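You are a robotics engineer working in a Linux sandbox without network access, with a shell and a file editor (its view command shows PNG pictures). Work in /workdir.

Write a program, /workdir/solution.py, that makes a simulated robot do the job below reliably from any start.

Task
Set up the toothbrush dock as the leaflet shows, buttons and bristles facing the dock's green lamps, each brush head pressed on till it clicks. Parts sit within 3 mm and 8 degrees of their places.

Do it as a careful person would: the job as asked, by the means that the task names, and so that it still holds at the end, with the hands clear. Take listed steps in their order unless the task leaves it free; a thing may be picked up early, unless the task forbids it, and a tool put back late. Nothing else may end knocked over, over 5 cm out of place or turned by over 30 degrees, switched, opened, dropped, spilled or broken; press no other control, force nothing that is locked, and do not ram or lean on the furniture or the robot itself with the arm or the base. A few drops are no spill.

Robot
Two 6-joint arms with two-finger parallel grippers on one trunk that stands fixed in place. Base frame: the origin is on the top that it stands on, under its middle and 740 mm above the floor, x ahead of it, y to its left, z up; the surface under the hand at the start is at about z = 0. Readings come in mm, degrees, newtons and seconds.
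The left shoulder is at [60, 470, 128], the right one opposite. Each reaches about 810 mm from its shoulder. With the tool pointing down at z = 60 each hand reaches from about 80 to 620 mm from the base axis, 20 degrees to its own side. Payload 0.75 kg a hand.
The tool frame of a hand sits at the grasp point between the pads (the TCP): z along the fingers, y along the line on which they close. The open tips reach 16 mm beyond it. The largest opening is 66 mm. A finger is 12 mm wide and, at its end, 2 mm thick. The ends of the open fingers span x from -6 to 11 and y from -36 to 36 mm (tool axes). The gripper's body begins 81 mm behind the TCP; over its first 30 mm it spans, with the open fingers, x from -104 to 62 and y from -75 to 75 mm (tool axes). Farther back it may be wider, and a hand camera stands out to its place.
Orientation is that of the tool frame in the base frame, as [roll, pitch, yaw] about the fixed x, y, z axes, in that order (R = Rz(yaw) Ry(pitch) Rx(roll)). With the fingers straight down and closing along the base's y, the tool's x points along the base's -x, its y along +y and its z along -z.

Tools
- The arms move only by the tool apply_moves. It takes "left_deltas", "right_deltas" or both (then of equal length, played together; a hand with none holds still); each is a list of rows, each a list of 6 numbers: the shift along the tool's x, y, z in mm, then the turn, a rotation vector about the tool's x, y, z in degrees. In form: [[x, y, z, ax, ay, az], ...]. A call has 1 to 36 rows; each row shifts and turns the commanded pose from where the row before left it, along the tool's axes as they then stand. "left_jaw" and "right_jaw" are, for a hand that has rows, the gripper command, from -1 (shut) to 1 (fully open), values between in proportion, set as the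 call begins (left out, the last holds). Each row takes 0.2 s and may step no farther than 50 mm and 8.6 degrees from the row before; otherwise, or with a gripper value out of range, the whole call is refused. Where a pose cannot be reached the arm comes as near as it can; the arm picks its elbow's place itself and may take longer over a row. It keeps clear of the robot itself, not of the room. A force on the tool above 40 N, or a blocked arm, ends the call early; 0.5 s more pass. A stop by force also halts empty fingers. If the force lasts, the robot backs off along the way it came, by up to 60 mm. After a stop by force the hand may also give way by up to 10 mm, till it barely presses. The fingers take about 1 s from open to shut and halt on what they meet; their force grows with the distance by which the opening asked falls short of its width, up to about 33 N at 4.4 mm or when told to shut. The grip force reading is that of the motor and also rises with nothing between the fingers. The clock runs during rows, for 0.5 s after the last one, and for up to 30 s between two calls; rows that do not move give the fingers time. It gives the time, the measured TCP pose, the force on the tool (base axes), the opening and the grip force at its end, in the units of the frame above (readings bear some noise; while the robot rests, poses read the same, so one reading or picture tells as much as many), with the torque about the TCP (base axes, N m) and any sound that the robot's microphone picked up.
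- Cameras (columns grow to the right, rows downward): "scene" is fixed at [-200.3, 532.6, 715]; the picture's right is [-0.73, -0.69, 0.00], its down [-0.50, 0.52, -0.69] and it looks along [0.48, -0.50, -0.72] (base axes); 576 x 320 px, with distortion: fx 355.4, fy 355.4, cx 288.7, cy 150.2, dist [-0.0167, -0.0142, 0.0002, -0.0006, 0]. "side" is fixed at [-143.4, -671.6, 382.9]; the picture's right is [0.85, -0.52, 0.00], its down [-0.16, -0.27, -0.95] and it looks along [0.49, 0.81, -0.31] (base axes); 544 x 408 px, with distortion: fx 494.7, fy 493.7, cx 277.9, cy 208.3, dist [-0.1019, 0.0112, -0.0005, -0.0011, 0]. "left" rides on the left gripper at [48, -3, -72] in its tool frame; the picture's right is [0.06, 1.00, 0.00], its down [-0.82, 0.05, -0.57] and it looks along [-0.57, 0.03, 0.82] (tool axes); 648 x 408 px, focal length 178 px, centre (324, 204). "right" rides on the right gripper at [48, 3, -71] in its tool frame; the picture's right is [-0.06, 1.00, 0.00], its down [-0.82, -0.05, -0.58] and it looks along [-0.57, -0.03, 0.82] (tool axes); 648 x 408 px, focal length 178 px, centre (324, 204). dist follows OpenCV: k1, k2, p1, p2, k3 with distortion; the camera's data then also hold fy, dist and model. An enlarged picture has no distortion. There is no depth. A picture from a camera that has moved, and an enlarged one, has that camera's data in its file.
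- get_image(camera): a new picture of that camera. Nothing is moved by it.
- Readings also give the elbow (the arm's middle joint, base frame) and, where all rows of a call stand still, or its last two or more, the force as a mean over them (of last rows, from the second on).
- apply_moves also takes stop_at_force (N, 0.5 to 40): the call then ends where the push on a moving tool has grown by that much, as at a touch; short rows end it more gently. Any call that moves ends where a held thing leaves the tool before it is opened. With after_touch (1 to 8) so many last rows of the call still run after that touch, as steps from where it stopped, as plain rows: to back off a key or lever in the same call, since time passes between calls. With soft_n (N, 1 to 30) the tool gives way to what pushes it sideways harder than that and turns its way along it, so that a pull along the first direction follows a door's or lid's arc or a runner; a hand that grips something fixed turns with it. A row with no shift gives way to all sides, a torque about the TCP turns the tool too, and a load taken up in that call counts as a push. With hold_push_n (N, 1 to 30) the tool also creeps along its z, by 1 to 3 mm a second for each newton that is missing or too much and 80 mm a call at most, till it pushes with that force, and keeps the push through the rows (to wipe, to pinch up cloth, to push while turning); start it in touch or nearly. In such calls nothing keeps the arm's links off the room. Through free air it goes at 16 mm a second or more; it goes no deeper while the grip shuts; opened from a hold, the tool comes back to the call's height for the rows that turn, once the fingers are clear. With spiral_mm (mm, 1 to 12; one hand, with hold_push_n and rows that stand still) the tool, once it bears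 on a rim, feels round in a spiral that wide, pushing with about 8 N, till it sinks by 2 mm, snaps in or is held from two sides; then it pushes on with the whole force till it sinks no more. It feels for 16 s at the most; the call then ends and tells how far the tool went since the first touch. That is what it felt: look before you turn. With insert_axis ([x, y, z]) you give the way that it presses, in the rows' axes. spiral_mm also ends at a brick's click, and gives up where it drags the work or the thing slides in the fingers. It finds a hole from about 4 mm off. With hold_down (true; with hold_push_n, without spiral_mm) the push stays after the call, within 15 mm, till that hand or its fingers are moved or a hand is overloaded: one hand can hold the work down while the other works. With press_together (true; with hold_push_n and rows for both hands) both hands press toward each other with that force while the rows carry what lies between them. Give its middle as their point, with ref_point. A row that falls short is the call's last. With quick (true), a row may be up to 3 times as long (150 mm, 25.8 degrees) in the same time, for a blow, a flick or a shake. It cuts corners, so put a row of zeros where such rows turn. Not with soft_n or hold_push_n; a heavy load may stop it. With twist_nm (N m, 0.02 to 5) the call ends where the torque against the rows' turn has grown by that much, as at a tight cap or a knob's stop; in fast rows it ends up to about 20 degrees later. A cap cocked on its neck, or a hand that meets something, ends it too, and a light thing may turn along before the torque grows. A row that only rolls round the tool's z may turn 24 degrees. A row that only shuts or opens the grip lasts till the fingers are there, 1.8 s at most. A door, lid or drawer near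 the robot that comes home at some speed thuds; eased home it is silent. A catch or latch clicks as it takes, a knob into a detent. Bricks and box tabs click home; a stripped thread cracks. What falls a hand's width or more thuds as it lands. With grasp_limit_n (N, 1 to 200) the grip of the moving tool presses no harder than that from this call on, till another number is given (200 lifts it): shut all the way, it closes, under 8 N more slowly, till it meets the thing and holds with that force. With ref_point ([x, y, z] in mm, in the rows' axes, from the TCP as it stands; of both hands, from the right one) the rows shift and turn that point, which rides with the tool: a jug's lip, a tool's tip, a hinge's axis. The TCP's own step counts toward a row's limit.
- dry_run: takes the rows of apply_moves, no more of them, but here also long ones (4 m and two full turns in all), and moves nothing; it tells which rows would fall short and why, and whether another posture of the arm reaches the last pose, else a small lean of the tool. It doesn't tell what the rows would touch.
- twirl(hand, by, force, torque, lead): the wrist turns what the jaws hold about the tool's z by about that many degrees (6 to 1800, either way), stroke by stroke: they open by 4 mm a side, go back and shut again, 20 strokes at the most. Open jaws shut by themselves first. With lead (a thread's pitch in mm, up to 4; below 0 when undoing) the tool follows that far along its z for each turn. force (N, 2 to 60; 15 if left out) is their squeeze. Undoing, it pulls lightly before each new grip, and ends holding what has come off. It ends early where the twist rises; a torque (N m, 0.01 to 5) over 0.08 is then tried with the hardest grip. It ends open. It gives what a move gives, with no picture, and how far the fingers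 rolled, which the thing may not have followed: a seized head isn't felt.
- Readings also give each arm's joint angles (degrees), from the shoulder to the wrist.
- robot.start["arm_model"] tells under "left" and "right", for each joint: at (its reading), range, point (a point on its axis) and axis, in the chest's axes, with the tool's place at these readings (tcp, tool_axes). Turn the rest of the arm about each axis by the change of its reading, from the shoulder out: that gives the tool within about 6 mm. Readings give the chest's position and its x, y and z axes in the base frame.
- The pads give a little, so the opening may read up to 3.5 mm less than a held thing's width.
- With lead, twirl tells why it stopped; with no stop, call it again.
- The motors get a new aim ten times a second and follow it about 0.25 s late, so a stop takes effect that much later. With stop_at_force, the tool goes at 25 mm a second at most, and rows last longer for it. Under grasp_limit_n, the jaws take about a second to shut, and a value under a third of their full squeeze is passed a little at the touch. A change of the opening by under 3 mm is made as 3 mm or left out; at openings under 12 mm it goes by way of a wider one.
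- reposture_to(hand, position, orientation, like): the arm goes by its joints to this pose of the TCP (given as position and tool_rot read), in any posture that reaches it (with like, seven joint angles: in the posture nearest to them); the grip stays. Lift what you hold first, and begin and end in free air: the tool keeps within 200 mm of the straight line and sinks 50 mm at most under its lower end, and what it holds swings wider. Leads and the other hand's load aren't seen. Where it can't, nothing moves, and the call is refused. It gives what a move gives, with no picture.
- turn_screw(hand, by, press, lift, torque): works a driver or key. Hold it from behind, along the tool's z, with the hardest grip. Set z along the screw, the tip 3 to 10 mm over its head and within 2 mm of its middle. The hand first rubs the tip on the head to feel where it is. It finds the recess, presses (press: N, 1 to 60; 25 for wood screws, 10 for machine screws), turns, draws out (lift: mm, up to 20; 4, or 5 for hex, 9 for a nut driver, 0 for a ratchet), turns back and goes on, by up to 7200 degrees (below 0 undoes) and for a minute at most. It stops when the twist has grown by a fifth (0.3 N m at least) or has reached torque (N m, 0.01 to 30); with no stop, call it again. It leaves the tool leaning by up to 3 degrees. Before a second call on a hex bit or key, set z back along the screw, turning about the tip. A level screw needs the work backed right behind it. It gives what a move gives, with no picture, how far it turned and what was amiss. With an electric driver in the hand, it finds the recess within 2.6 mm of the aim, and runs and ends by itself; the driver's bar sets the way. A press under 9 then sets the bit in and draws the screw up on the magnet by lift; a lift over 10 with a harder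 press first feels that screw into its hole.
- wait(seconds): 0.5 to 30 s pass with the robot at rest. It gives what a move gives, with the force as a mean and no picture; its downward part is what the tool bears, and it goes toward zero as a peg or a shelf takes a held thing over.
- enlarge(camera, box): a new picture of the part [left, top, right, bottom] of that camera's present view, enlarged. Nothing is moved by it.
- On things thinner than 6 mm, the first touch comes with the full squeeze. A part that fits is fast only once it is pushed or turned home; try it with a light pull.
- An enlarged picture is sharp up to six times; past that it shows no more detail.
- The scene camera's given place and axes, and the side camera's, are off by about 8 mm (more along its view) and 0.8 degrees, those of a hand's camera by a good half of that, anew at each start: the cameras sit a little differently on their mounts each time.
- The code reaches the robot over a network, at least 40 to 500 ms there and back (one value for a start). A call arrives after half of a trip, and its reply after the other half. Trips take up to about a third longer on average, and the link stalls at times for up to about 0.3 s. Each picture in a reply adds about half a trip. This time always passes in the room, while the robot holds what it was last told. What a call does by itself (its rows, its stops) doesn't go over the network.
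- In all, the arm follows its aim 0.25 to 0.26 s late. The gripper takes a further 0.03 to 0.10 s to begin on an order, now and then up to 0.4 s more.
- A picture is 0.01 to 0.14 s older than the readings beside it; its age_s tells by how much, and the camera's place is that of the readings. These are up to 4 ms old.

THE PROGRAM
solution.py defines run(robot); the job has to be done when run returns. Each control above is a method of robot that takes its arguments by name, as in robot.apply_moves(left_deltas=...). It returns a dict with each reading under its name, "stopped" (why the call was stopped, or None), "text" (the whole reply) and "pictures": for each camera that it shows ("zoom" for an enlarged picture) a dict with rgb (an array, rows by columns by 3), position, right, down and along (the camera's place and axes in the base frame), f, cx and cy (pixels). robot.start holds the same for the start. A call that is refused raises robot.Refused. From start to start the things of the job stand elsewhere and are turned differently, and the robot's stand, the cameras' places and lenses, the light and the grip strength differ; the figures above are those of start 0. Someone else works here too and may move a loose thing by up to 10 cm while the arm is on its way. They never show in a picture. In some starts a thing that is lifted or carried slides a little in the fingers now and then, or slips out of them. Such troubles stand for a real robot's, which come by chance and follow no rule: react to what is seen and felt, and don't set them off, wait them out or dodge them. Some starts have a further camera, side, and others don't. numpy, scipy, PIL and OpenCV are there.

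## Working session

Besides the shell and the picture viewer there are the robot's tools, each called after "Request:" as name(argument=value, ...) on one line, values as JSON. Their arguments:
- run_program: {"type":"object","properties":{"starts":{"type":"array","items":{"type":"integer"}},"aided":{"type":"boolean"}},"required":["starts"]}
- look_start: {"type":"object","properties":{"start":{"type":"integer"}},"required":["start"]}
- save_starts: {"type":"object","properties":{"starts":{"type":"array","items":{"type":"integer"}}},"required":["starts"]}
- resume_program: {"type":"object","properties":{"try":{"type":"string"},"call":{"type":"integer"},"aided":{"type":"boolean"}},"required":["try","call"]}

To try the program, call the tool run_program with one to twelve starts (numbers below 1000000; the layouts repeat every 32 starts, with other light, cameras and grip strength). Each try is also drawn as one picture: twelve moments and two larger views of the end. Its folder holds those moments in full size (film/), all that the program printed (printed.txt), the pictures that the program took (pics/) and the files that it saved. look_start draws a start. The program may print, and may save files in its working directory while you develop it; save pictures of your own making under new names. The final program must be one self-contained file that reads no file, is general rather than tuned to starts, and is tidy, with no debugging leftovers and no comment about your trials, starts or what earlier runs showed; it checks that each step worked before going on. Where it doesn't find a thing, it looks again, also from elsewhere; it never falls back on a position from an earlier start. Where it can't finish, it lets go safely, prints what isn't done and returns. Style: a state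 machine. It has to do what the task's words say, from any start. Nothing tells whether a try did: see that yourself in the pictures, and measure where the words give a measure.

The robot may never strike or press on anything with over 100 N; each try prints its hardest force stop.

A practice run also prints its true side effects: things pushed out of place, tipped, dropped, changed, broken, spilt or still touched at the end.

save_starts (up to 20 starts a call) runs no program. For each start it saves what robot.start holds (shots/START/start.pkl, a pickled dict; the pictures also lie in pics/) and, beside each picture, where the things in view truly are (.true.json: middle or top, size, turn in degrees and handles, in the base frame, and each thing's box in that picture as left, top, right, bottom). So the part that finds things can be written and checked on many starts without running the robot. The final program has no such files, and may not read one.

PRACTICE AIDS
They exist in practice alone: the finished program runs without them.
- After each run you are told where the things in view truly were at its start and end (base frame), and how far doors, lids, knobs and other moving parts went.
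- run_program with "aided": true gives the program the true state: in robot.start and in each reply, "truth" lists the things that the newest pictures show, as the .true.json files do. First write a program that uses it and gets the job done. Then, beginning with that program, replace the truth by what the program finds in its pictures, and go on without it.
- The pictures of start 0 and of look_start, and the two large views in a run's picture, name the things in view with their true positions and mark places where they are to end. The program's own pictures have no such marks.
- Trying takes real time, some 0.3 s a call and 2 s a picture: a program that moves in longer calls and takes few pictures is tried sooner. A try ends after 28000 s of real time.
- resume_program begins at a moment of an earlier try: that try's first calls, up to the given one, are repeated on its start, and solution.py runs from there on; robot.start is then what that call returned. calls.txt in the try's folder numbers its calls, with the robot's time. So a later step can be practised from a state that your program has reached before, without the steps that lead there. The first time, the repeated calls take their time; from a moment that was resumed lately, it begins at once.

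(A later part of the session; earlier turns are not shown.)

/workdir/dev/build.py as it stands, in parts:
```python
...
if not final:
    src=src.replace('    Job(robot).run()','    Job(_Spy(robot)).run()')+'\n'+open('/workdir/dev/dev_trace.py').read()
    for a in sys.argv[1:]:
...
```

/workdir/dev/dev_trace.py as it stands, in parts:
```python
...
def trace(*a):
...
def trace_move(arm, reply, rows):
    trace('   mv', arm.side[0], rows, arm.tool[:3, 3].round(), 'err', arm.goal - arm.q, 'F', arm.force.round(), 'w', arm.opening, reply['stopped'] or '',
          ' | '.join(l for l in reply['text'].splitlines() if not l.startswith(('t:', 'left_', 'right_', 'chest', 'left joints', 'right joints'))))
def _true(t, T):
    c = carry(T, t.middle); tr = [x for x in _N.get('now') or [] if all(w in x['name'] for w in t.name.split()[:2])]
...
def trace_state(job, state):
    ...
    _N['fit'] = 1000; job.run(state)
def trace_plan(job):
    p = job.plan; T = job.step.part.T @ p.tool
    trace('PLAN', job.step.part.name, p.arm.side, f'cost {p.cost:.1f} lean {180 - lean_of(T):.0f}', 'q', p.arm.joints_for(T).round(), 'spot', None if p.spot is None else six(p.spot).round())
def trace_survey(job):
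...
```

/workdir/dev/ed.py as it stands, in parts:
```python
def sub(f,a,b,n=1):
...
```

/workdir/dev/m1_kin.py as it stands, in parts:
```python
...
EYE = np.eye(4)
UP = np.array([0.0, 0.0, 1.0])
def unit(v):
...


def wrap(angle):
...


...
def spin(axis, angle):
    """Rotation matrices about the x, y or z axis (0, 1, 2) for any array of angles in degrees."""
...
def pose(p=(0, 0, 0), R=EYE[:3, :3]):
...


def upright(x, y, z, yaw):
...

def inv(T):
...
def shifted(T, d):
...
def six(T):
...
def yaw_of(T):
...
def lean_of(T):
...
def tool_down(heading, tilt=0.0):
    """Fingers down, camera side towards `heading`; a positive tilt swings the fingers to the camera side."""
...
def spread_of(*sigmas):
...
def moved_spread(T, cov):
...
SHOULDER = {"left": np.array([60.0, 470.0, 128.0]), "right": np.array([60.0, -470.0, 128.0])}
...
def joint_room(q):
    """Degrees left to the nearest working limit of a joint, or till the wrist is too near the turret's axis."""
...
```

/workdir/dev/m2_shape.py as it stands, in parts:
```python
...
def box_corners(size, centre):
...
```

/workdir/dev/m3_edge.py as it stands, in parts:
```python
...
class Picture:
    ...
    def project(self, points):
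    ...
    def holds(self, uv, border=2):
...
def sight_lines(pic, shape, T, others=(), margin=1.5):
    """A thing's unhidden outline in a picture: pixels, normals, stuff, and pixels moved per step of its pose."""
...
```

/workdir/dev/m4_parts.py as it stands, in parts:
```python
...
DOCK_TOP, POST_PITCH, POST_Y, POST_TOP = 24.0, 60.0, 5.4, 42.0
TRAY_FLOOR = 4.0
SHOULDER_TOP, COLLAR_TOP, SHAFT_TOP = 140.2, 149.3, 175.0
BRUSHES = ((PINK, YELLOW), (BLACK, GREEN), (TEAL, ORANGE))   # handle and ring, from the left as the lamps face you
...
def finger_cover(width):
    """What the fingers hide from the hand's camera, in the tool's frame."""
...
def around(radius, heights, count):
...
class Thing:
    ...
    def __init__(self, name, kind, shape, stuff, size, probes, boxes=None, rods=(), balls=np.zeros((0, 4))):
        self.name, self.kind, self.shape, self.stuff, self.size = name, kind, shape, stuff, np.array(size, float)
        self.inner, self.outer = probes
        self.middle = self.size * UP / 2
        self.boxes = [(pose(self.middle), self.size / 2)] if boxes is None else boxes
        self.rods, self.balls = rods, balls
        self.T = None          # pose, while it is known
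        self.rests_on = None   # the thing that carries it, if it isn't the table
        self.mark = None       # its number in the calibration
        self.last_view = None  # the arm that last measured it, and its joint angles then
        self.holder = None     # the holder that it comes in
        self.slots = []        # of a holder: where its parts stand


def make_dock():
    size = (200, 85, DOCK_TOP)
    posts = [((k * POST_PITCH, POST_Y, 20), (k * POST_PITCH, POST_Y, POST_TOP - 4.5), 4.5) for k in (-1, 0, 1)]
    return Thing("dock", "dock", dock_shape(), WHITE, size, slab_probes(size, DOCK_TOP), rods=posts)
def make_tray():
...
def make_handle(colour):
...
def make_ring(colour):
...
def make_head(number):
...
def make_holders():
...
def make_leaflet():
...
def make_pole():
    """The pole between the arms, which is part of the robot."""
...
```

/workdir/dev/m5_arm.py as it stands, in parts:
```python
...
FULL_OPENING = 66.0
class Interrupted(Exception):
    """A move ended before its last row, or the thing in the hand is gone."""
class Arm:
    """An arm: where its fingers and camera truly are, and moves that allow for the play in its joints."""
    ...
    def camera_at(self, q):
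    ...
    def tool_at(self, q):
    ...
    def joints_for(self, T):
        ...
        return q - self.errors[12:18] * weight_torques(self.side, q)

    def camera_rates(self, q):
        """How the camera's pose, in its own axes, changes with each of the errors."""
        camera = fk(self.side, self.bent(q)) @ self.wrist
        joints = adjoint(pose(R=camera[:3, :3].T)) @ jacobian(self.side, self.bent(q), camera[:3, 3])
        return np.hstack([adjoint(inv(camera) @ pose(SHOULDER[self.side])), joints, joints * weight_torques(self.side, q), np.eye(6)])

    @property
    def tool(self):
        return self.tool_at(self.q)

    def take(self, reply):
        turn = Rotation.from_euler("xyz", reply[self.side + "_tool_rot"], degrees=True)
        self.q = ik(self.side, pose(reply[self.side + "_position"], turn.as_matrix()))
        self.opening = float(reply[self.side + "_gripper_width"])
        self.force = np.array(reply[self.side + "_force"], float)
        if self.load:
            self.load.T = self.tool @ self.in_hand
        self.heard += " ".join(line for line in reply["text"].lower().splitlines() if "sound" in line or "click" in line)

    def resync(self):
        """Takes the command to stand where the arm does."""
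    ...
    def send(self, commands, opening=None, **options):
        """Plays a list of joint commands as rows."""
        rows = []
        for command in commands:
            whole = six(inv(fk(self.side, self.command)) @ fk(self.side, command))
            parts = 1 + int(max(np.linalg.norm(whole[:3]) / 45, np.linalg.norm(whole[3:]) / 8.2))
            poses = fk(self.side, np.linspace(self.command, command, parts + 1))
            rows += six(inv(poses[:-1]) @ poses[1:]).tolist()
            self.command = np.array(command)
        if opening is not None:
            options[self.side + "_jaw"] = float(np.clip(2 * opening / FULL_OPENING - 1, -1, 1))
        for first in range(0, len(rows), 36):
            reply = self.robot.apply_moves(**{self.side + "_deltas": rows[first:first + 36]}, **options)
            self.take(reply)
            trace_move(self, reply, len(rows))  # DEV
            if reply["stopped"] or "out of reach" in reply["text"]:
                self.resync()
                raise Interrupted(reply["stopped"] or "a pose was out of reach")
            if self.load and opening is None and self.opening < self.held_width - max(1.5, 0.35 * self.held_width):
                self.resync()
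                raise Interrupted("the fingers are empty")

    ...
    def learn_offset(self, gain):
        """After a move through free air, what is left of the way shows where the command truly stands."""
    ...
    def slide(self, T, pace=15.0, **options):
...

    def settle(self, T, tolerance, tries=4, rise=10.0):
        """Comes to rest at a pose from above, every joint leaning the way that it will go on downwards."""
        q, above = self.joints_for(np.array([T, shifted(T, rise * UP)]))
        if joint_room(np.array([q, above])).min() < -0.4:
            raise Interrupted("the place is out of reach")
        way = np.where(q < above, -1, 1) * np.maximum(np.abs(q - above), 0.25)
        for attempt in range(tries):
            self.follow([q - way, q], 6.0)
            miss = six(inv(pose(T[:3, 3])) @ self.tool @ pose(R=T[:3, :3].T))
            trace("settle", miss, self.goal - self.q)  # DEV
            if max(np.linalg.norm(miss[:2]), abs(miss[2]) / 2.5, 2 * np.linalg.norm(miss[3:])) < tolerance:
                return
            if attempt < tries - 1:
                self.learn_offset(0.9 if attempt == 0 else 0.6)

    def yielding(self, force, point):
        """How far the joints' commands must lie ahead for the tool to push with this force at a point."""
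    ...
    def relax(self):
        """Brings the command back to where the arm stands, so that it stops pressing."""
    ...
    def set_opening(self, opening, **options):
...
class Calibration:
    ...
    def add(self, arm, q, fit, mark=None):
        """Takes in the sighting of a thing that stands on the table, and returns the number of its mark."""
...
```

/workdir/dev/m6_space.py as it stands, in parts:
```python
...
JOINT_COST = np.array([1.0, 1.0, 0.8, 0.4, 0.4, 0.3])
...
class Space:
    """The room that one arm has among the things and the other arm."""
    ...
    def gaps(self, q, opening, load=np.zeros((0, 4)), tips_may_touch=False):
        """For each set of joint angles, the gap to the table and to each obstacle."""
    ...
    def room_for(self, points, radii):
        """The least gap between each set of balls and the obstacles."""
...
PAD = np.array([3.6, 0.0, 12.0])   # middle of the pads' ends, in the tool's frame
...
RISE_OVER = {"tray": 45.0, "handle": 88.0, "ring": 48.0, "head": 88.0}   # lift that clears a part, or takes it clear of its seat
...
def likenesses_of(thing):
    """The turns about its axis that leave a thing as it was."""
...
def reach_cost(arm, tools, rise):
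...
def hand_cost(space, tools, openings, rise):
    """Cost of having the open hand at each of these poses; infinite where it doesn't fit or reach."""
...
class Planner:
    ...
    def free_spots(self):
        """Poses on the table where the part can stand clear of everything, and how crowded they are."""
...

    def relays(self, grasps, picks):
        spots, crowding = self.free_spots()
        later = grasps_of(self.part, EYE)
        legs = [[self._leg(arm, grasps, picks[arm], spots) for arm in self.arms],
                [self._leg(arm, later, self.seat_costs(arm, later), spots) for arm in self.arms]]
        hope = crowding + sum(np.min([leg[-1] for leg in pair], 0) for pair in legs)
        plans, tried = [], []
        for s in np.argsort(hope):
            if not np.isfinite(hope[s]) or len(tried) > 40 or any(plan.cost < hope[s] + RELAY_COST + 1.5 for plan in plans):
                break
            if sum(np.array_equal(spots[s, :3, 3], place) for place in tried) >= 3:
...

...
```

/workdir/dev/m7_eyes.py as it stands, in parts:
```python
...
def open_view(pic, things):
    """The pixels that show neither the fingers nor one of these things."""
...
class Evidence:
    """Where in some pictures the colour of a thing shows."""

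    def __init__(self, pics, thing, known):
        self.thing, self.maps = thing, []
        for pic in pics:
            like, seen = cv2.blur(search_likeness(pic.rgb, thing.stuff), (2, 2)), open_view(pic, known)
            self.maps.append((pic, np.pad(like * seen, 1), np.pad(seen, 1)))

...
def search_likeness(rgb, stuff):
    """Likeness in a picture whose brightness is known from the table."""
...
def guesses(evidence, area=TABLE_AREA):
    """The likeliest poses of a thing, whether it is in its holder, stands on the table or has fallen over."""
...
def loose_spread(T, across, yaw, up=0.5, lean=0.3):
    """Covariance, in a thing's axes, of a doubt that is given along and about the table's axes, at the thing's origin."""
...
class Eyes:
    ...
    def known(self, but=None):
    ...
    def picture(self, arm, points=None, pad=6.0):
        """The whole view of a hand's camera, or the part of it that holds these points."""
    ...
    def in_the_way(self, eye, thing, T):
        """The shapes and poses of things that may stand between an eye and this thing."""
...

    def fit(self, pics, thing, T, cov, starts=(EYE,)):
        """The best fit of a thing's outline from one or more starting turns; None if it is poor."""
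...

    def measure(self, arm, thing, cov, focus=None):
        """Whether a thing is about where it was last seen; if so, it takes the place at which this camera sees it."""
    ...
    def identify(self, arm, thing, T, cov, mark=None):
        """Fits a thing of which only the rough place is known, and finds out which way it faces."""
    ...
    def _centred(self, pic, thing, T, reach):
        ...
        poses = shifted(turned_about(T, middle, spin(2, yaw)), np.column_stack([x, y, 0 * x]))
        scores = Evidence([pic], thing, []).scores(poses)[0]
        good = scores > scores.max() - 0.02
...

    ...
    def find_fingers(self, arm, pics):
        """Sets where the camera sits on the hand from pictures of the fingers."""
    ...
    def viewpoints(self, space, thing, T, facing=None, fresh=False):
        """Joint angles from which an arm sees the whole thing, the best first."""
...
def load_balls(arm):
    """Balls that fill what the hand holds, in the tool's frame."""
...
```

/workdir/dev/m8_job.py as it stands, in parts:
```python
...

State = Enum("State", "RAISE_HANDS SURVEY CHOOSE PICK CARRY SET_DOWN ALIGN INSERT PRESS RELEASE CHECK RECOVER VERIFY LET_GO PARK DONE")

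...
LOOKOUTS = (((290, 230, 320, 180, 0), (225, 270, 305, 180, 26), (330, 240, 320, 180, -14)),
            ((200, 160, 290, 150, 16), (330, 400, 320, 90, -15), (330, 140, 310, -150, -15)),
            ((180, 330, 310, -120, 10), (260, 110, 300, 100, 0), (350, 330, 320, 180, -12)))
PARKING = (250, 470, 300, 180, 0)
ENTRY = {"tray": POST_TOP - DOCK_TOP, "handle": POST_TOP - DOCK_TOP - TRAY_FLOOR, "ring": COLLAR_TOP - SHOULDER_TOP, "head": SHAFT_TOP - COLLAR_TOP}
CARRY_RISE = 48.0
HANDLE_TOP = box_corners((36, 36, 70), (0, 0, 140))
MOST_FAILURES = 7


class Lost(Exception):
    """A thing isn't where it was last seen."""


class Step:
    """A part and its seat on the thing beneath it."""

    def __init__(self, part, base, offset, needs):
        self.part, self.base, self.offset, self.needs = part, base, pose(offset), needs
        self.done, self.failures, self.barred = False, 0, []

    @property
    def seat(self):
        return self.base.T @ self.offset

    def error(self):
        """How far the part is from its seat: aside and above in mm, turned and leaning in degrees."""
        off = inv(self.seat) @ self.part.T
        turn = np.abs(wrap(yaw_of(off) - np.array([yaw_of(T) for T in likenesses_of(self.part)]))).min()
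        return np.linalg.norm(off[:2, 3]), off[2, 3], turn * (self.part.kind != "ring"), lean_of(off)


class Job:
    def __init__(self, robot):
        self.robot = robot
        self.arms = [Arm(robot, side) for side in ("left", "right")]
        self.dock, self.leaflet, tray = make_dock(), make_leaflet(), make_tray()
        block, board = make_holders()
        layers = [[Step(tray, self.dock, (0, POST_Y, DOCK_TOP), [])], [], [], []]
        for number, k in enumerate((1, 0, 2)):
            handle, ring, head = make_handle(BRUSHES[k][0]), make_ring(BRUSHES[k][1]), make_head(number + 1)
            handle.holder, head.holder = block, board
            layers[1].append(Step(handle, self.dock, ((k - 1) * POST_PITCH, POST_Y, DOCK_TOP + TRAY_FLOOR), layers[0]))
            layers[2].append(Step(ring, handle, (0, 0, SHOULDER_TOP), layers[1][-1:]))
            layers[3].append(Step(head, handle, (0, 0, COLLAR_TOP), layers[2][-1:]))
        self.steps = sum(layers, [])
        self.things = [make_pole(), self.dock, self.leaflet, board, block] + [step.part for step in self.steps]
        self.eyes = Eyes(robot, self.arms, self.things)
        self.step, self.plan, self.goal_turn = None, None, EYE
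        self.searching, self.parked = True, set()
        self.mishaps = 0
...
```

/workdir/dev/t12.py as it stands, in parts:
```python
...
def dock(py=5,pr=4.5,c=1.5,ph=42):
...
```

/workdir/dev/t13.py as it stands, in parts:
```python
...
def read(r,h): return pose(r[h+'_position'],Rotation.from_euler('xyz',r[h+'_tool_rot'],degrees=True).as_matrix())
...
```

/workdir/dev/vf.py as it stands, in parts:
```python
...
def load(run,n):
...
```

```bash
cd /workdir/dev; cp m8_job.py old_m8.py; python3 - <<'E'
from ed import sub
s=open('m8_job.py').read()
head,rest=s.split('class Lost(Exception):')
head=head.replace('PRESS RELEASE CHECK RECOVER VERIFY','PRESS RELEASE CHECK RECOVER PUT_ASIDE VERIFY').replace('''CARRY_RISE = 48.0
''','''AIM_WITHIN = {"tray": 0.6, "handle": 0.8, "ring": 0.9, "head": 0.6}
CARRY_RISE = 48.0
''').replace('MOST_FAILURES = 7','MOST_FAILURES, MOST_MISHAPS = 8, 30')
body='''class Lost(Exception):
    """A thing isn't where it was last seen."""


class Step:
    """A part and its seat on the thing beneath it."""

    def __init__(self, part, base, offset, needs):
        self.part, self.base, self.offset, self.needs = part, base, pose(offset), needs
        self.focus = HANDLE_TOP if base.kind == "handle" else None
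        self.done, self.clicked, self.failures, self.barred = False, False, 0, []

    @property
    def seat(self):
        return self.base.T @ self.offset

    @property
    def ready(self):
        return self.base.T is not None and all(need.done for need in self.needs)

    @property
    def on_base(self):
        off = (inv(self.seat) @ self.part.T)[:3, 3] if self.base.T is not None else np.full(3, np.inf)
        return np.linalg.norm(off[:2]) < 7 and -7 < off[2] < ENTRY[self.part.kind] + 4

    def judge(self):
        """Decides from the poses of part and base, as one camera has just seen them, whether the step is done."""
        off = inv(self.seat) @ self.part.T
        turn = np.abs(wrap(yaw_of(off) - np.array([yaw_of(T) for T in likenesses_of(self.part)]))).min()
        self.part.rests_on = self.base if self.on_base else None
        self.done = (np.linalg.norm(off[:2, 3]) < 2.8 and abs(off[2, 3]) < 2.5 and lean_of(off) < 5
                     and (turn < 5.5 or self.part.kind == "ring") and (self.clicked or self.part.kind != "head"))
        trace("judge", self.part.name, six(off), self.done)  # DEV


class Job:
    def __init__(self, robot):
        self.robot = robot
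        self.arms = [Arm(robot, side) for side in ("left", "right")]
        self.dock, self.leaflet, tray = make_dock(), make_leaflet(), make_tray()
        block, board = make_holders()
        layers = [[Step(tray, self.dock, (0, POST_Y, DOCK_TOP), [])], [], [], []]
        for number, k in enumerate((1, 0, 2)):
            handle, ring, head = make_handle(BRUSHES[k][0]), make_ring(BRUSHES[k][1]), make_head(number + 1)
            handle.holder, head.holder = block, board
            layers[1].append(Step(handle, self.dock, ((k - 1) * POST_PITCH, POST_Y, DOCK_TOP + TRAY_FLOOR), layers[0]))
            layers[2].append(Step(ring, handle, (0, 0, SHOULDER_TOP), layers[1][-1:]))
            layers[3].append(Step(head, handle, (0, 0, COLLAR_TOP), layers[2][-1:]))
        self.steps = sum(layers, [])
        self.things = [make_pole(), self.dock, self.leaflet, board, block] + [step.part for step in self.steps]
        self.eyes = Eyes(robot, self.arms, self.things)
        self.step, self.plan, self.goal_turn = None, None, EYE
        self.searching, self.parked = True, set()
        self.mishaps = self.reviews = 0

    def run(self, state=State.RAISE_HANDS):
        while state is not State.DONE:
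            trace_state(self, state)  # DEV
            try:
                state = getattr(self, state.name.lower())()
            except Lost as lost:
                trace("LOST", lost.args[0].name)  # DEV
                self.forget(lost.args[0])
                state = self.after_mishap(state)
            except Exception as trouble:
                trace_trouble(trouble)  # DEV
                state = self.after_mishap(state)
        left = [step.part.name for step in self.steps if not step.done]
        print("Not in place: " + ", ".join(left) if left else "The dock is set up.")

    def after_mishap(self, state):
        self.mishaps += 1
        if self.step:
            self.step.failures += 1
        if state in (State.LET_GO, State.PARK):
            return State.PARK if state is State.LET_GO else State.DONE
        return State.RECOVER if self.mishaps < MOST_MISHAPS else State.LET_GO

    # ------------------------------------------------------------ moving about

    def other(self, arm):
        return self.arms[1 - self.arms.index(arm)]

    def placed(self, but=None):
        """The things with their poses; one that is lost still counts as being where it was."""
        poses = [(thing, thing.was if thing.T is None else thing.T) for thing in self.things if thing is not but]
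        return [(thing, T) for thing, T in poses if T is not None]

    def space(self, arm):
        """The arm's room; while things are being sought, it keeps above all that they might fill."""
        placed, floor = self.placed(but=arm.load), 0.0
        if self.searching and not arm.load:
            floor = max([thing.top + 25 for thing in self.things if thing.T is None and thing is not self.leaflet], default=0.0)
            if self.leaflet.T is None:
                placed += [(self.leaflet, upright(520, y, 0, -90)) for y in (-200, 200)]
        return Space(arm, self.other(arm), placed, floor)

    def lookout(self, arm, place):
        x, y, z, heading, tilt = place
        side = np.sign(SHOULDER[arm.side][1])
        return arm.joints_for(pose((x, side * y, z), tool_down(side * heading, tilt)))

    def go(self, arm, q, opening=None):
        """Travels to these joint angles, with the other arm parked."""
        if joint_room(q) < -0.4:
            raise Interrupted("the place is out of reach")
        self.make_room(arm)
        self.travel(arm, q, opening)

    def make_room(self, arm):
        other = self.other(arm)
        if other not in self.parked:
            self.travel(other, self.lookout(other, PARKING))
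            self.parked.add(other)

    def travel(self, arm, q, opening=None):
        route = self.space(arm).route(arm.goal, q, max(arm.opening, opening or 0), load_balls(arm))
        if route is None:
            raise Interrupted("there is no free way")
        self.parked.discard(arm)
        arm.travel(route, 24.0 if arm.load else 36.0, opening=opening)

    @staticmethod
    def rise(arm, height, pace=15.0):
        """Goes straight up, as far as the arm reaches."""
        path = arm.joints_for(shifted(arm.tool_at(arm.goal), np.outer(np.linspace(0, height, 2 + int(abs(height) / pace))[1:], UP)))
        path = path[np.cumprod(joint_room(path) > min(joint_room(arm.goal), 0) - 0.3) > 0]
        if height > 1 and len(path):
            arm.travel(path, 1.1 * pace)

    # ------------------------------------------------------------ finding things

    def cargo(self, thing):
        """All that stands on a thing."""
        return [piece for other in self.things if other.rests_on is thing for piece in [other] + self.cargo(other)]

    def forget(self, thing):
        """Marks a thing as not found, with all that it stood on or under, since they may have moved together."""
        while thing.rests_on:
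            thing = thing.rests_on
        lost = [piece for piece in [thing] + self.cargo(thing) if piece.T is not None]
        for piece in lost:
            piece.was = piece.T
        for piece in lost:
            piece.T = piece.mark = piece.last_view = None
        for step in self.steps:
            step.done = step.done and step.part not in lost

    def look_around(self, attempt):
        views = []
        for arm in self.arms:
            for place in LOOKOUTS[attempt] if not arm.load else ():
                q = self.lookout(arm, place)
                if joint_room(q) > 0 and self.space(arm).gaps(q[None], FULL_OPENING).min() > 8:
                    self.go(arm, q, FULL_OPENING)
                    views.append(self.eyes.picture(arm))
        return views

    def evidence(self, thing, views):
        for pic in views:
            pic.camera = pic.arm.camera_at(pic.q)
        cargo = self.cargo(thing) + [other for other in self.things if other.holder is thing and other.T is None]
        return Evidence(views, thing, [other for other in self.eyes.known(but=thing) if other is not thing.holder], cargo)

    def visit(self, arm, thing, T, facing=None, fresh=False):
        """Takes the arm's camera to where it sees a thing well."""
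        self.make_room(arm)
        for q in self.eyes.viewpoints(self.space(arm), thing, T, facing, fresh)[:4]:
            if self.space(arm).route(arm.goal, q, arm.opening, load_balls(arm)) is not None:
                self.travel(arm, q)
                return True
        return False

    def arms_near(self, T):
        """The arms with empty hands, the nearer first."""
        return sorted((arm for arm in self.arms if not arm.load), key=lambda arm: np.linalg.norm(T[:3, 3] - SHOULDER[arm.side]))

    def inspect(self, thing, T, arms):
        """Looks closely at where a thing is guessed to be; if its outline fits, it is found, and the arm is returned."""
        standing, misses = lean_of(T) < 40, 0
        cov = loose_spread(T, 9, 4) if thing.kind == "leaflet" else loose_spread(T, 4, 4, *((0.5, 0.4) if standing else (2, 3)))
        front = -T[:3, 1] if thing.rests_on else unit(-T[:3, 3] * (1, 1, 0))
        for attempt in range(5):
            arm = arms[attempt // 3 % len(arms)]
            facing = spin(2, 120.0 * attempt) @ front if thing.kind == "handle" and standing else None
            fit, pic, faced = self.eyes.identify(arm, thing, T, cov) if self.visit(arm, thing, T, facing, attempt > 0) else (None, None, False)
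            if fit and (faced or not standing):
                thing.T, thing.last_view = fit.T, (arm, pic.q)
                if thing.kind in ("dock", "holder"):
                    thing.mark = self.eyes.calibration.add(arm, pic.q, fit)
                    self.update_marks()
                return arm
            misses += fit is None
            if misses == 2:
                break
        return None

    def update_marks(self):
        for thing in self.things:
            if thing.mark is not None:
                thing.T = self.eyes.calibration.marks[thing.mark]

    def calibrate(self, arm):
        """Views the dock from new postures till the arm's errors are known; False if the dock is no longer there."""
        misses = 0
        while misses < 3 and sum(seen[0] is arm for seen in self.eyes.calibration.sightings) < 4:
            fit = None
            if self.visit(arm, self.dock, self.dock.T, fresh=True):
                fit, pic, faced = self.eyes.identify(arm, self.dock, self.dock.T, loose_spread(self.dock.T, 0.5, 0.2), self.dock.mark)
            if fit and faced and abs(wrap(yaw_of(fit.T) - yaw_of(self.dock.T))) < 25:
                self.eyes.calibration.add(arm, pic.q, fit, self.dock.mark)
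                self.update_marks()
            else:
                misses += 1
        return misses < 3

    def find_dock_first(self, views):
        """Finds the dock before the arms are calibrated, when each picture has to stand by itself."""
        found = [(score, T, pic.arm) for pic in views for score, T in guesses(self.evidence(self.dock, [pic]))]
        for score, T, arm in sorted(found, key=lambda guess: -guess[0])[:5]:
            if self.inspect(self.dock, T, [arm]):
                if not (self.calibrate(arm) and self.calibrate(self.other(arm))):
                    self.forget(self.dock)
                return

    def is_free(self, thing, T):
        """Whether a thing can be here without cutting into another."""
        others = [(other, other.T) for other in self.eyes.known(but=thing) if other is not thing.holder and other.holder is not thing]
        return Space(self.arms[0], None, others).room_for(carry(T, thing.inner)[None], 0.0)[0] > 1

    def candidates(self, thing, views):
        """Poses at which to look for a thing: as it stood on what carried it, then wherever its colour shows."""
        support = thing.rests_on
        if support and support.T is not None:
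            yield support.T @ inv(support.was) @ thing.was
        thing.rests_on = None
        for score, T in guesses(self.evidence(thing, views)):
            trace("guess", thing.name, score, six(T))  # DEV
            if self.is_free(thing, T):
                yield T
        thing.rests_on = support

    def find(self, thing, views):
        for T in self.candidates(thing, views):
            arm = self.inspect(thing, T, self.arms_near(T))
            if arm:
                holder = thing.holder
                in_holder = holder and holder.T is not None and np.linalg.norm((holder.T @ np.array(holder.slots) - thing.T)[:, :3, 3], axis=1).min() < 7
                thing.rests_on = holder if in_holder else None
                for step in self.steps:
                    if step.part is thing and step.on_base:
                        self.eyes.measure(arm, step.base, loose_spread(step.base.T, 1, 1), step.focus)
                        step.judge()
                return

    def remeasure(self, arm, thing, cov, focus=None):
        """Checks that a thing is where it was, and takes its place as this camera now sees it."""
        if not (self.eyes.measure(arm, thing, cov, focus) or self.eyes.measure(arm, thing, cov + loose_spread(thing.T, 6, 6))):
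            raise Lost(thing)

    def see_load(self, arm, sure):
        """Measures how the part sits in the fingers, where it may have slid."""
        part = arm.load
        pad = pose(carry(inv(arm.in_hand), PAD), inv(arm.in_hand)[:3, :3])
        pic = self.eyes.picture(arm, carry(part.T, part.shape.corners), 12.0)
        for scale in (0.4, 2.5) if sure else (1.0, 2.5):
            cov = scale ** 2 * moved_spread(pad, spread_of(1.5, 0.6, 1.5, 1.0, 2.0, 2.0))
            fit = self.eyes.fit([pic], part, part.T, cov)
            if fit:
                part.T, arm.in_hand = fit.T, inv(arm.tool_at(pic.q)) @ fit.T
                return
        raise Interrupted("the part doesn't show in the fingers")

    # ------------------------------------------------------------ states

    def raise_hands(self):
        for arm in self.arms:
            self.rise(arm, 310 - arm.tool[2, 3], 25.0)
        for arm in self.arms:
            arm.travel([self.lookout(arm, PARKING)], 36.0)
            self.parked.add(arm)
        for arm in self.arms:
            for place in LOOKOUTS[0]:
                self.go(arm, self.lookout(arm, place), FULL_OPENING)
                self.eyes.picture(arm)
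                pics = []
                for opening in (FULL_OPENING, 24.0):
                    arm.set_opening(opening)
                    pics.append(self.eyes.picture(arm, carry(arm.tool, box_corners((14, opening + 24, 26), (3, 0, 4))), 12.0))
                if self.eyes.find_fingers(arm, pics):
                    break
        return State.SURVEY

    def survey(self):
        self.searching = True
        for attempt in range(len(LOOKOUTS)):
            views = self.look_around(attempt)
            if len(self.eyes.calibration.sightings) < 8:
                self.find_dock_first(views)
                if self.dock.T is None:
                    continue
            for thing in self.things:
                if thing.T is None:
                    self.find(thing, views)
            if len(self.eyes.known()) == len(self.things):
                break
        self.searching = False
        trace_survey(self)  # DEV
        return self.going_on()

    def going_on(self):
        """The state from which to go on after an interruption."""
        if not any(arm.load for arm in self.arms):
            return State.CHOOSE
        if self.step.failures >= MOST_FAILURES + 3:
            return State.LET_GO
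        return State.CARRY if self.step.ready and self.step.failures % 3 and self.step.failures < MOST_FAILURES else State.PUT_ASIDE

    def planner(self):
        part = self.step.part
        return Planner(self.arms, self.placed(but=part), part, self.step.seat if self.step.ready else None)

    def choose(self):
        """Takes the next step that is open and can be done, and plans the part's next move."""
        for self.step in self.steps:
            step = self.step
            if not step.done and step.failures < MOST_FAILURES and step.part.T is not None and step.ready:
                self.plan = self.planner().best(step.barred)
                if self.plan:
                    trace_plan(self)  # DEV
                    return State.PICK
                step.failures = MOST_FAILURES
        self.step = self.plan = None
        return State.VERIFY

    def pick(self):
        part, plan, arm = self.step.part, self.plan, self.plan.arm
        self.step.barred.append((arm, plan.tool))
        self.go(arm, arm.joints_for(shifted(part.T @ plan.tool, RISE_OVER[part.kind] * UP)), plan.opening)
        self.remeasure(arm, part, loose_spread(part.T, 2.5, 3, 0.5, 0.6))
        if not np.isfinite(hand_cost(Space(arm, None, self.placed()), (part.T @ plan.tool)[None], np.array([plan.opening]), 20.0)[0]):
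            raise Interrupted("the grasp no longer fits")
        arm.slide(shifted(part.T @ plan.tool, 10 * UP))
        arm.learn_offset(0.5)
        for _ in range(3):
            arm.settle(part.T @ plan.tool, 0.9)
            self.remeasure(arm, part, loose_spread(part.T, 1.0, 1.5, 0.5, 0.4))
            off = six(inv(part.T @ plan.tool) @ arm.tool)
            trace("grasp off", off)  # DEV
            if np.abs(off[:3] / (1.5, 1.0, 2.0)).max() < 1:
                break
        arm.set_opening(0.0)
        trace("grip", arm.opening, plan.width)  # DEV
        if not max(plan.width - 5, 0.3) < arm.opening < plan.width + 2.5:
            raise Interrupted("the fingers did not close on the part")
        in_hand = inv(arm.tool) @ part.T
        in_hand[1, 3] -= carry(in_hand, carry(plan.tool, PAD))[1]
        arm.load, arm.in_hand, arm.held_width = part, in_hand, arm.opening
        part.rests_on = part.mark = None
        if part.kind == "head" and self.step.on_base:
            self.goal_turn, plan.spot = EYE, None
            return State.PRESS
        self.rise(arm, CARRY_RISE, 10.0)
        self.see_load(arm, sure=False)
        self.step.barred.pop()
        return State.CARRY

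    def goal(self):
        """Where the part in the hand is to go."""
        return (self.step.seat if self.plan.spot is None else self.plan.spot) @ self.goal_turn

    def aim(self, height):
        """The tool's pose with the part so high over its goal."""
        return self.goal() @ pose(height * UP) @ inv(self.plan.arm.in_hand)

    def height(self):
        """How high the part is over its goal."""
        return (inv(self.goal()) @ self.step.part.T)[2, 3]

    def carry(self):
        arm, part = self.plan.arm, self.step.part
        self.goal_turn, turns = EYE, likenesses_of(part)
        tools = self.goal() @ turns @ inv(arm.in_hand)
        space = Space(arm, None, self.placed(but=part) + [(part, self.goal())])
        cost = hand_cost(space, tools, np.full(len(tools), self.plan.opening), CARRY_RISE)
        cost += np.nan_to_num(np.linalg.norm((arm.joints_for(tools) - arm.goal) * JOINT_COST, axis=1)) / 150
        if not np.isfinite(cost).any():
            raise Interrupted("the part can't be placed as it is held")
        self.goal_turn = turns[cost.argmin()]
        self.go(arm, arm.joints_for(self.aim(CARRY_RISE)))
        return State.ALIGN if self.plan.spot is None else State.SET_DOWN

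    def put_aside(self):
        """Finds a spot on the table for a part that can't go to its seat as it is held."""
        self.step.barred.append((self.plan.arm, self.plan.tool))
        self.plan.spot = self.planner().spot_for(self.plan.arm, self.plan.opening)
        return State.LET_GO if self.plan.spot is None else State.CARRY

    def set_down(self):
        arm = self.plan.arm
        self.see_load(arm, sure=False)
        arm.slide(self.aim(16.0))
        arm.learn_offset(0.5)
        arm.settle(self.aim(6.0), 1.0)
        for depth in (-3.0, -6.0, -9.0):
            arm.slide(self.aim(depth), 5.0)
            trace("set down", depth, self.height(), arm.force)  # DEV
            if self.height() > depth + 2.0:
                return State.RELEASE
        raise Interrupted("the part did not meet the table")

    def see_base(self, arm):
        self.remeasure(arm, self.step.base, loose_spread(self.step.base.T, 1.0, 0.7, 0.5, 0.4), self.step.focus)

    def peek(self, arm):
        """Moves aside as far as it takes for the camera to see the base past the part in the hand."""
        asides = np.vstack([[0, 0, 0], around(25, [-5], 8), around(50, [-10], 8)]) @ self.goal()[:3, :3].T
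        postures = arm.joints_for(shifted(self.aim(CARRY_RISE), asides))
        free = joint_room(postures) > 0.5
        free[free] = self.space(arm).gaps(postures[free], arm.opening, load_balls(arm)).min(1) > 10
        shown = [self.eyes.shows(arm, q, self.step.base, self.step.focus) if ok else 0 for q, ok in zip(postures, free)]
        best = np.argmax(np.minimum(shown, 120) - 0.7 * np.linalg.norm(asides, axis=1))
        trace("peek", shown, best)  # DEV
        if best:
            arm.travel([postures[best]], 15.0)

    def align(self):
        arm, step = self.plan.arm, self.step
        height, within = ENTRY[step.part.kind] + 4.0, AIM_WITHIN[step.part.kind]
        self.peek(arm)
        self.see_load(arm, sure=False)
        self.see_base(arm)
        arm.slide(self.aim(height + 10))
        arm.learn_offset(0.5)
        for attempt in range(4):
            arm.settle(self.aim(height), within, arm.in_hand[:3, 3])
            self.see_load(arm, sure=True)
            if self.eyes.shows(arm, arm.q, step.base, step.focus) > 90:
                self.see_base(arm)
            off = six(inv(self.goal() @ pose(height * UP)) @ step.part.T)
            trace("align", attempt, off)  # DEV
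            if np.linalg.norm(off[:2]) < within + 0.15 * attempt and abs(off[2]) < 3 and np.abs(off[3:]).max() < 1 + 0.3 * attempt:
                break
        return State.INSERT

    def insert(self):
        arm, part = self.plan.arm, self.step.part
        for height in (ENTRY[part.kind] - 6.5, 5.0 if part.kind == "head" else -2.5):
            arm.slide(self.aim(height), 4.0)
            trace("insert", height, self.height(), arm.force, arm.goal - arm.q)  # DEV
            if self.height() > max(height + 3.8, 2.5):
                raise Interrupted("the part does not go on")
        return State.PRESS if part.kind == "head" else State.RELEASE

    def press(self):
        arm = self.plan.arm
        arm.heard = ""
        for force in (0.0, 4.0, 8.0, 12.0, 16.0, 20.0, 24.0, 28.0):
            push = arm.yielding(-force * self.goal()[:3, 2], self.goal()[:3, 3])
            arm.send(list(np.linspace(arm.command, arm.joints_for(self.aim(0.0)) + arm.lead + push, 4)[1:]))
            trace("press", force, six(inv(self.goal()) @ arm.load.T), arm.force, arm.command - arm.q, arm.q, arm.heard)  # DEV
            if "click" in arm.heard:
                self.step.clicked = True
                return State.RELEASE
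        raise Interrupted("the head did not click")

    def release(self):
        arm, part = self.plan.arm, self.step.part
        arm.relax()
        part.last_view, arm.load = (arm, arm.q), None
        part.rests_on = self.step.base if self.plan.spot is None else None
        arm.set_opening(self.plan.opening)
        self.rise(arm, RISE_OVER[part.kind], 12.0)
        return State.CHECK

    def check(self):
        arm, step = self.plan.arm, self.step
        self.remeasure(arm, step.part, loose_spread(step.part.T, 1.0, 2.0, 1.0, 1.5))
        if self.plan.spot is None:
            step.judge()
            step.failures += not step.done
        return State.CHOOSE

    def recover(self):
        """Gets the hands clear after a mishap, and goes on from what is left."""
        for arm in self.arms:
            if arm in self.parked:
                continue
            if arm.dropped:
                arm.load.T = arm.load.was = arm.load = None
            if not arm.load and self.plan and arm is self.plan.arm and arm.opening < self.plan.opening - 3:
                arm.set_opening(self.plan.opening)
            self.rise(arm, min(CARRY_RISE if arm.load else 90.0, 310 - arm.tool[2, 3]), 12.0)
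        return State.SURVEY if len(self.eyes.known()) < len(self.things) else self.going_on()

    def verify(self):
        """Looks the finished dock over, and opens again any step that no longer holds."""
        self.reviews += 1
        done = [step for step in self.steps if step.done]
        if not done or self.reviews > 3:
            return State.PARK
        arm = self.arms_near(self.dock.T)[0]
        for step in done:
            if step.part.kind in ("tray", "handle"):
                self.visit(arm, step.part, step.part.T, -self.dock.T[:3, 1])
                for brush in [step] + [other for other in done if other.base is step.part]:
                    self.remeasure(arm, brush.part, loose_spread(brush.part.T, 1.5, 2.0, 1.0, 1.0))
                    if brush is step:
                        self.eyes.measure(arm, self.dock, loose_spread(self.dock.T, 1.0, 0.7))
                    brush.judge()
        return State.PARK if all(step.done for step in done) else State.CHOOSE

    def let_go(self):
        """Lowers a part that can't be put anywhere else till it touches, and opens the fingers."""
        for arm in self.arms:
            if arm.load:
                part, arm.load = arm.load, None
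                try:
                    arm.slide(shifted(arm.tool, -part.T[2, 3] * UP), 8.0, stop_at_force=8)
                except Interrupted:
                    arm.resync()
                arm.set_opening(self.plan.opening)
                self.rise(arm, 90.0)
        return State.PARK

    def park(self):
        for arm in self.arms:
            self.make_room(arm)
        return State.DONE


def run(robot):
    Job(robot).run()
'''
open('m8_job.py','w').write(head+body)
sub('m4_parts.py','''        self.rests_on = None ''','''        self.was = None        # its pose before it was lost
        self.rests_on = None ''')
sub('m4_parts.py','''        self.slots = []        # of a holder: where its parts stand
''','''        self.slots = []        # of a holder: where its parts stand

    @property
    def top(self):
        return self.size[2] + (5.0 if self.was is None else self.was[2, 3])
''')
sub('m5_arm.py','''            if self.load and opening is None and self.opening < self.held_width - max(1.5, 0.35 * self.held_width):
                self.resync()
                raise''','''            if self.dropped:
                self.goal = self.command - self.lead
                raise''')
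sub('m5_arm.py','''    def take(self, reply):''','''    @property
    def dropped(self):
        return self.load is not None and self.opening < self.held_width - max(1.5, 0.35 * self.held_width)

    def take(self, reply):''')
sub('m5_arm.py','''    def settle(self, T, tolerance, tries=4, rise=10.0):
        """Comes to rest at a pose from above, every joint leaning the way that it will go on downwards."""''','''    def settle(self, T, tolerance, point=(0, 0, 0), tries=4, rise=10.0):
        """Comes to rest at a pose from above, every joint leaning the way that it will go on; the miss counts at a point of the tool."""''')
sub('m5_arm.py','''            miss = six(inv(pose(T[:3, 3])) @ self.tool @ pose(R=T[:3, :3].T))
''','''            miss = np.r_[carry(self.tool, point) - carry(T, point), six(self.tool @ inv(T))[3:]]
''')
sub('m5_arm.py','abs(miss[2]) / 2.5, 2 * np.linalg.norm(miss[3:])) < tolerance','abs(miss[2]) / 3, np.linalg.norm(miss[3:])) < tolerance')
sub('m5_arm.py','self.learn_offset(0.9 if attempt == 0 else 0.6)','self.learn_offset(0.7 if attempt == 0 else 0.45)')
sub('m6_space.py','''    def relays(self, grasps, picks):''','''    def spot_for(self, arm, opening):
        """The best spot for the part as the arm now holds it, or None."""
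        spots, crowding = self.free_spots()
        tools = spots @ inv(arm.in_hand)
        hope = reach_cost(arm, tools, self.rise) + crowding + np.linalg.norm(spots[:, :3, 3] - self.part.T[:3, 3], axis=1) / 100
        rows = np.argsort(hope)[:25]
        cost = [hope[k] + hand_cost(self.space(arm, spots[k]), tools[k, None], np.array([opening]), self.rise)[0] for k in rows]
        return spots[rows[np.argmin(cost)]] if np.isfinite(cost).any() else None

    def relays(self, grasps, picks):''')
sub('m7_eyes.py','''    def __init__(self, pics, thing, known):
        self.thing, self.maps = thing, []
        for pic in pics:
            like, seen = cv2.blur(search_likeness(pic.rgb, thing.stuff), (2, 2)), open_view(pic, known)
''','''    def __init__(self, pics, thing, known=(), cargo=()):
        self.thing, self.maps = thing, []
        for pic in pics:
            like, seen = cv2.blur(search_likeness(pic.rgb, thing.stuff), (2, 2)), open_view(pic, known)
            for stuff in {piece.stuff for piece in cargo}:
                seen &= search_likeness(pic.rgb, stuff) < np.maximum(like, 0.5)
''')
sub('m7_eyes.py','Evidence([pic], thing, []).scores','Evidence([pic], thing).scores')
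sub('m7_eyes.py','''    def fit(self, pics, thing''','''    def shows(self, arm, q, thing, focus=None):
        """How many points of a thing's outline the camera would see from a posture, past the fingers and their load."""
        lens, tool = self.lens[arm.side], arm.tool_at(q)
        lens.camera = arm.camera_at(q)
        others = [(shape, T) for shape, T in self.in_the_way(lens.camera[:3, 3], thing, thing.T) if shape is not arm.load.shape]
        uv = sight_lines(lens, thing.shape, thing.T, others + [(arm.load.shape, tool @ arm.in_hand), (finger_cover(arm.opening), tool)])[0]
        box = lens.project(carry(thing.T, thing.shape.corners if focus is None else focus))
        return int(((uv > box.min(0)) & (uv < box.max(0))).all(1).sum())

    def fit(self, pics, thing''')
sub('dev_trace.py','def trace_plan(','''def trace_trouble(e):
    import traceback
    trace('INTERRUPTED', e) if isinstance(e, Interrupted) else trace('BUG', traceback.format_exc())
def trace_plan(''')
sub('dev_trace.py',"""' | '.join(l for l in reply['text'].splitlines() if not l.startswith(('t:', 'left_', 'right_', 'chest', 'left joints', 'right joints'))))
""","""_extra(reply))
    if _extra(reply): trace('TEXT', _extra(reply))
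def _extra(reply): return ' | '.join(l for l in reply['text'].splitlines() if not l.startswith(('t:', 'left_', 'right_', 'chest', 'left joints', 'right joints')))
""")
E
python3 build.py
```

```text
2075 lines
```

Request:
run_program(starts=[0], aided=true)

```text
start 0: the program ran to its end; ended at 1148 s after 645 calls; force stops 0; side effects: none; picture: runs/018_start0/film.png
truly, at the start (base frame, mm): toothbrush dock middle [295.0, 64.0, 21.0], turned -103.0 degrees; drip tray middle [89.0, 240.0, 8.0], turned 147.0 degrees; pink toothbrush handle middle [293.0, 256.0, 93.0], turned -81.0 degrees; yellow name ring middle [64.0, -146.0, 5.0], turned 52.0 degrees; black toothbrush handle middle [305.0, 386.0, 93.0], turned -117.0 degrees; green name ring middle [212.0, -292.0, 5.0], turned 86.0 degrees; teal toothbrush handle middle [299.0, 321.0, 93.0], turned -87.0 degrees; orange name ring middle [105.0, -25.0, 5.0], turned -150.0 degrees; brush head middle [309.0, -103.0, 50.0], turned -120.0 degrees; brush head middle [282.0, -151.0, 50.0], turned -120.0 degrees; brush head middle [255.0, -199.0, 50.0], turned -120.0 degrees; leaflet middle [530.0, -45.0, 133.0], turned -76.0 degrees; peg board middle [284.0, -152.0, 14.0], turned -120.0 degrees; handle block middle [299.0, 321.0, 12.0], turned -95.0 degrees
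truly, at the end (base frame, mm): toothbrush dock middle [295.0, 64.0, 21.0], turned -103.0 degrees; drip tray middle [89.0, 240.0, 8.0], turned 147.0 degrees; pink toothbrush handle middle [293.0, 256.0, 93.0], turned -81.0 degrees; yellow name ring middle [64.0, -146.0, 5.0], turned 52.0 degrees; black toothbrush handle middle [305.0, 386.0, 93.0], turned -117.0 degrees; green name ring middle [212.0, -292.0, 5.0], turned 86.0 degrees; teal toothbrush handle middle [299.0, 321.0, 93.0], turned -87.0 degrees; orange name ring middle [105.0, -25.0, 5.0], turned -150.0 degrees; brush head middle [309.0, -103.0, 50.0], turned -120.0 degrees; brush head middle [282.0, -151.0, 50.0], turned -120.0 degrees; brush head middle [255.0, -199.0, 50.0], turned -120.0 degrees; handle block middle [299.0, 321.0, 12.0], turned -95.0 degrees; peg board middle [284.0, -152.0, 14.0], turned -120.0 degrees
Not in place: drip tray, black handle, pink handle, teal handle, green ring, yellow ring, orange ring, brush head 1, brush head 2, brush head 3
```

```bash
cd /workdir; ls runs | tail -5; grep -n -A14 BUG runs/018_start0/log.txt | head -60; wc -l dev/*.py
```

```text
014_start0
015_start0
016_start0
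017_start0
018_start0
    21 dev/build.py
    41 dev/dbg.py
    67 dev/dev_trace.py
    22 dev/e1.py
    59 dev/e2.py
    27 dev/e3.py
    35 dev/e4.py
    21 dev/e5.py
    23 dev/e6.py
    21 dev/e7.py
     2 dev/ed.py
    20 dev/layouts.py
     3 dev/m0_dev.py
   183 dev/m1_kin.py
   140 dev/m2_shape.py
   176 dev/m3_edge.py
   171 dev/m4_parts.py
   211 dev/m5_arm.py
   303 dev/m6_space.py
   276 dev/m7_eyes.py
   551 dev/m8_job.py
    15 dev/mont.py
   128 dev/old_m1.py
   482 dev/old_m8.py
    51 dev/probe2.py
    50 dev/probe_lib.py
    14 dev/rf.py
    17 dev/t1.py
    30 dev/t10.py
    18 dev/t11.py
    42 dev/t12.py
    27 dev/t13.py
    29 dev/t14.py
    35 dev/t15.py
     8 dev/t2.py
    27 dev/t3.py
    19 dev/t4.py
    32 dev/t5.py
    53 dev/t6.py
    20 dev/t7.py
    20 dev/t8.py
    10 dev/t9.py
    23 dev/vf.py
     2 dev/x1.py
    27 dev/x2.py
  3552 total
```

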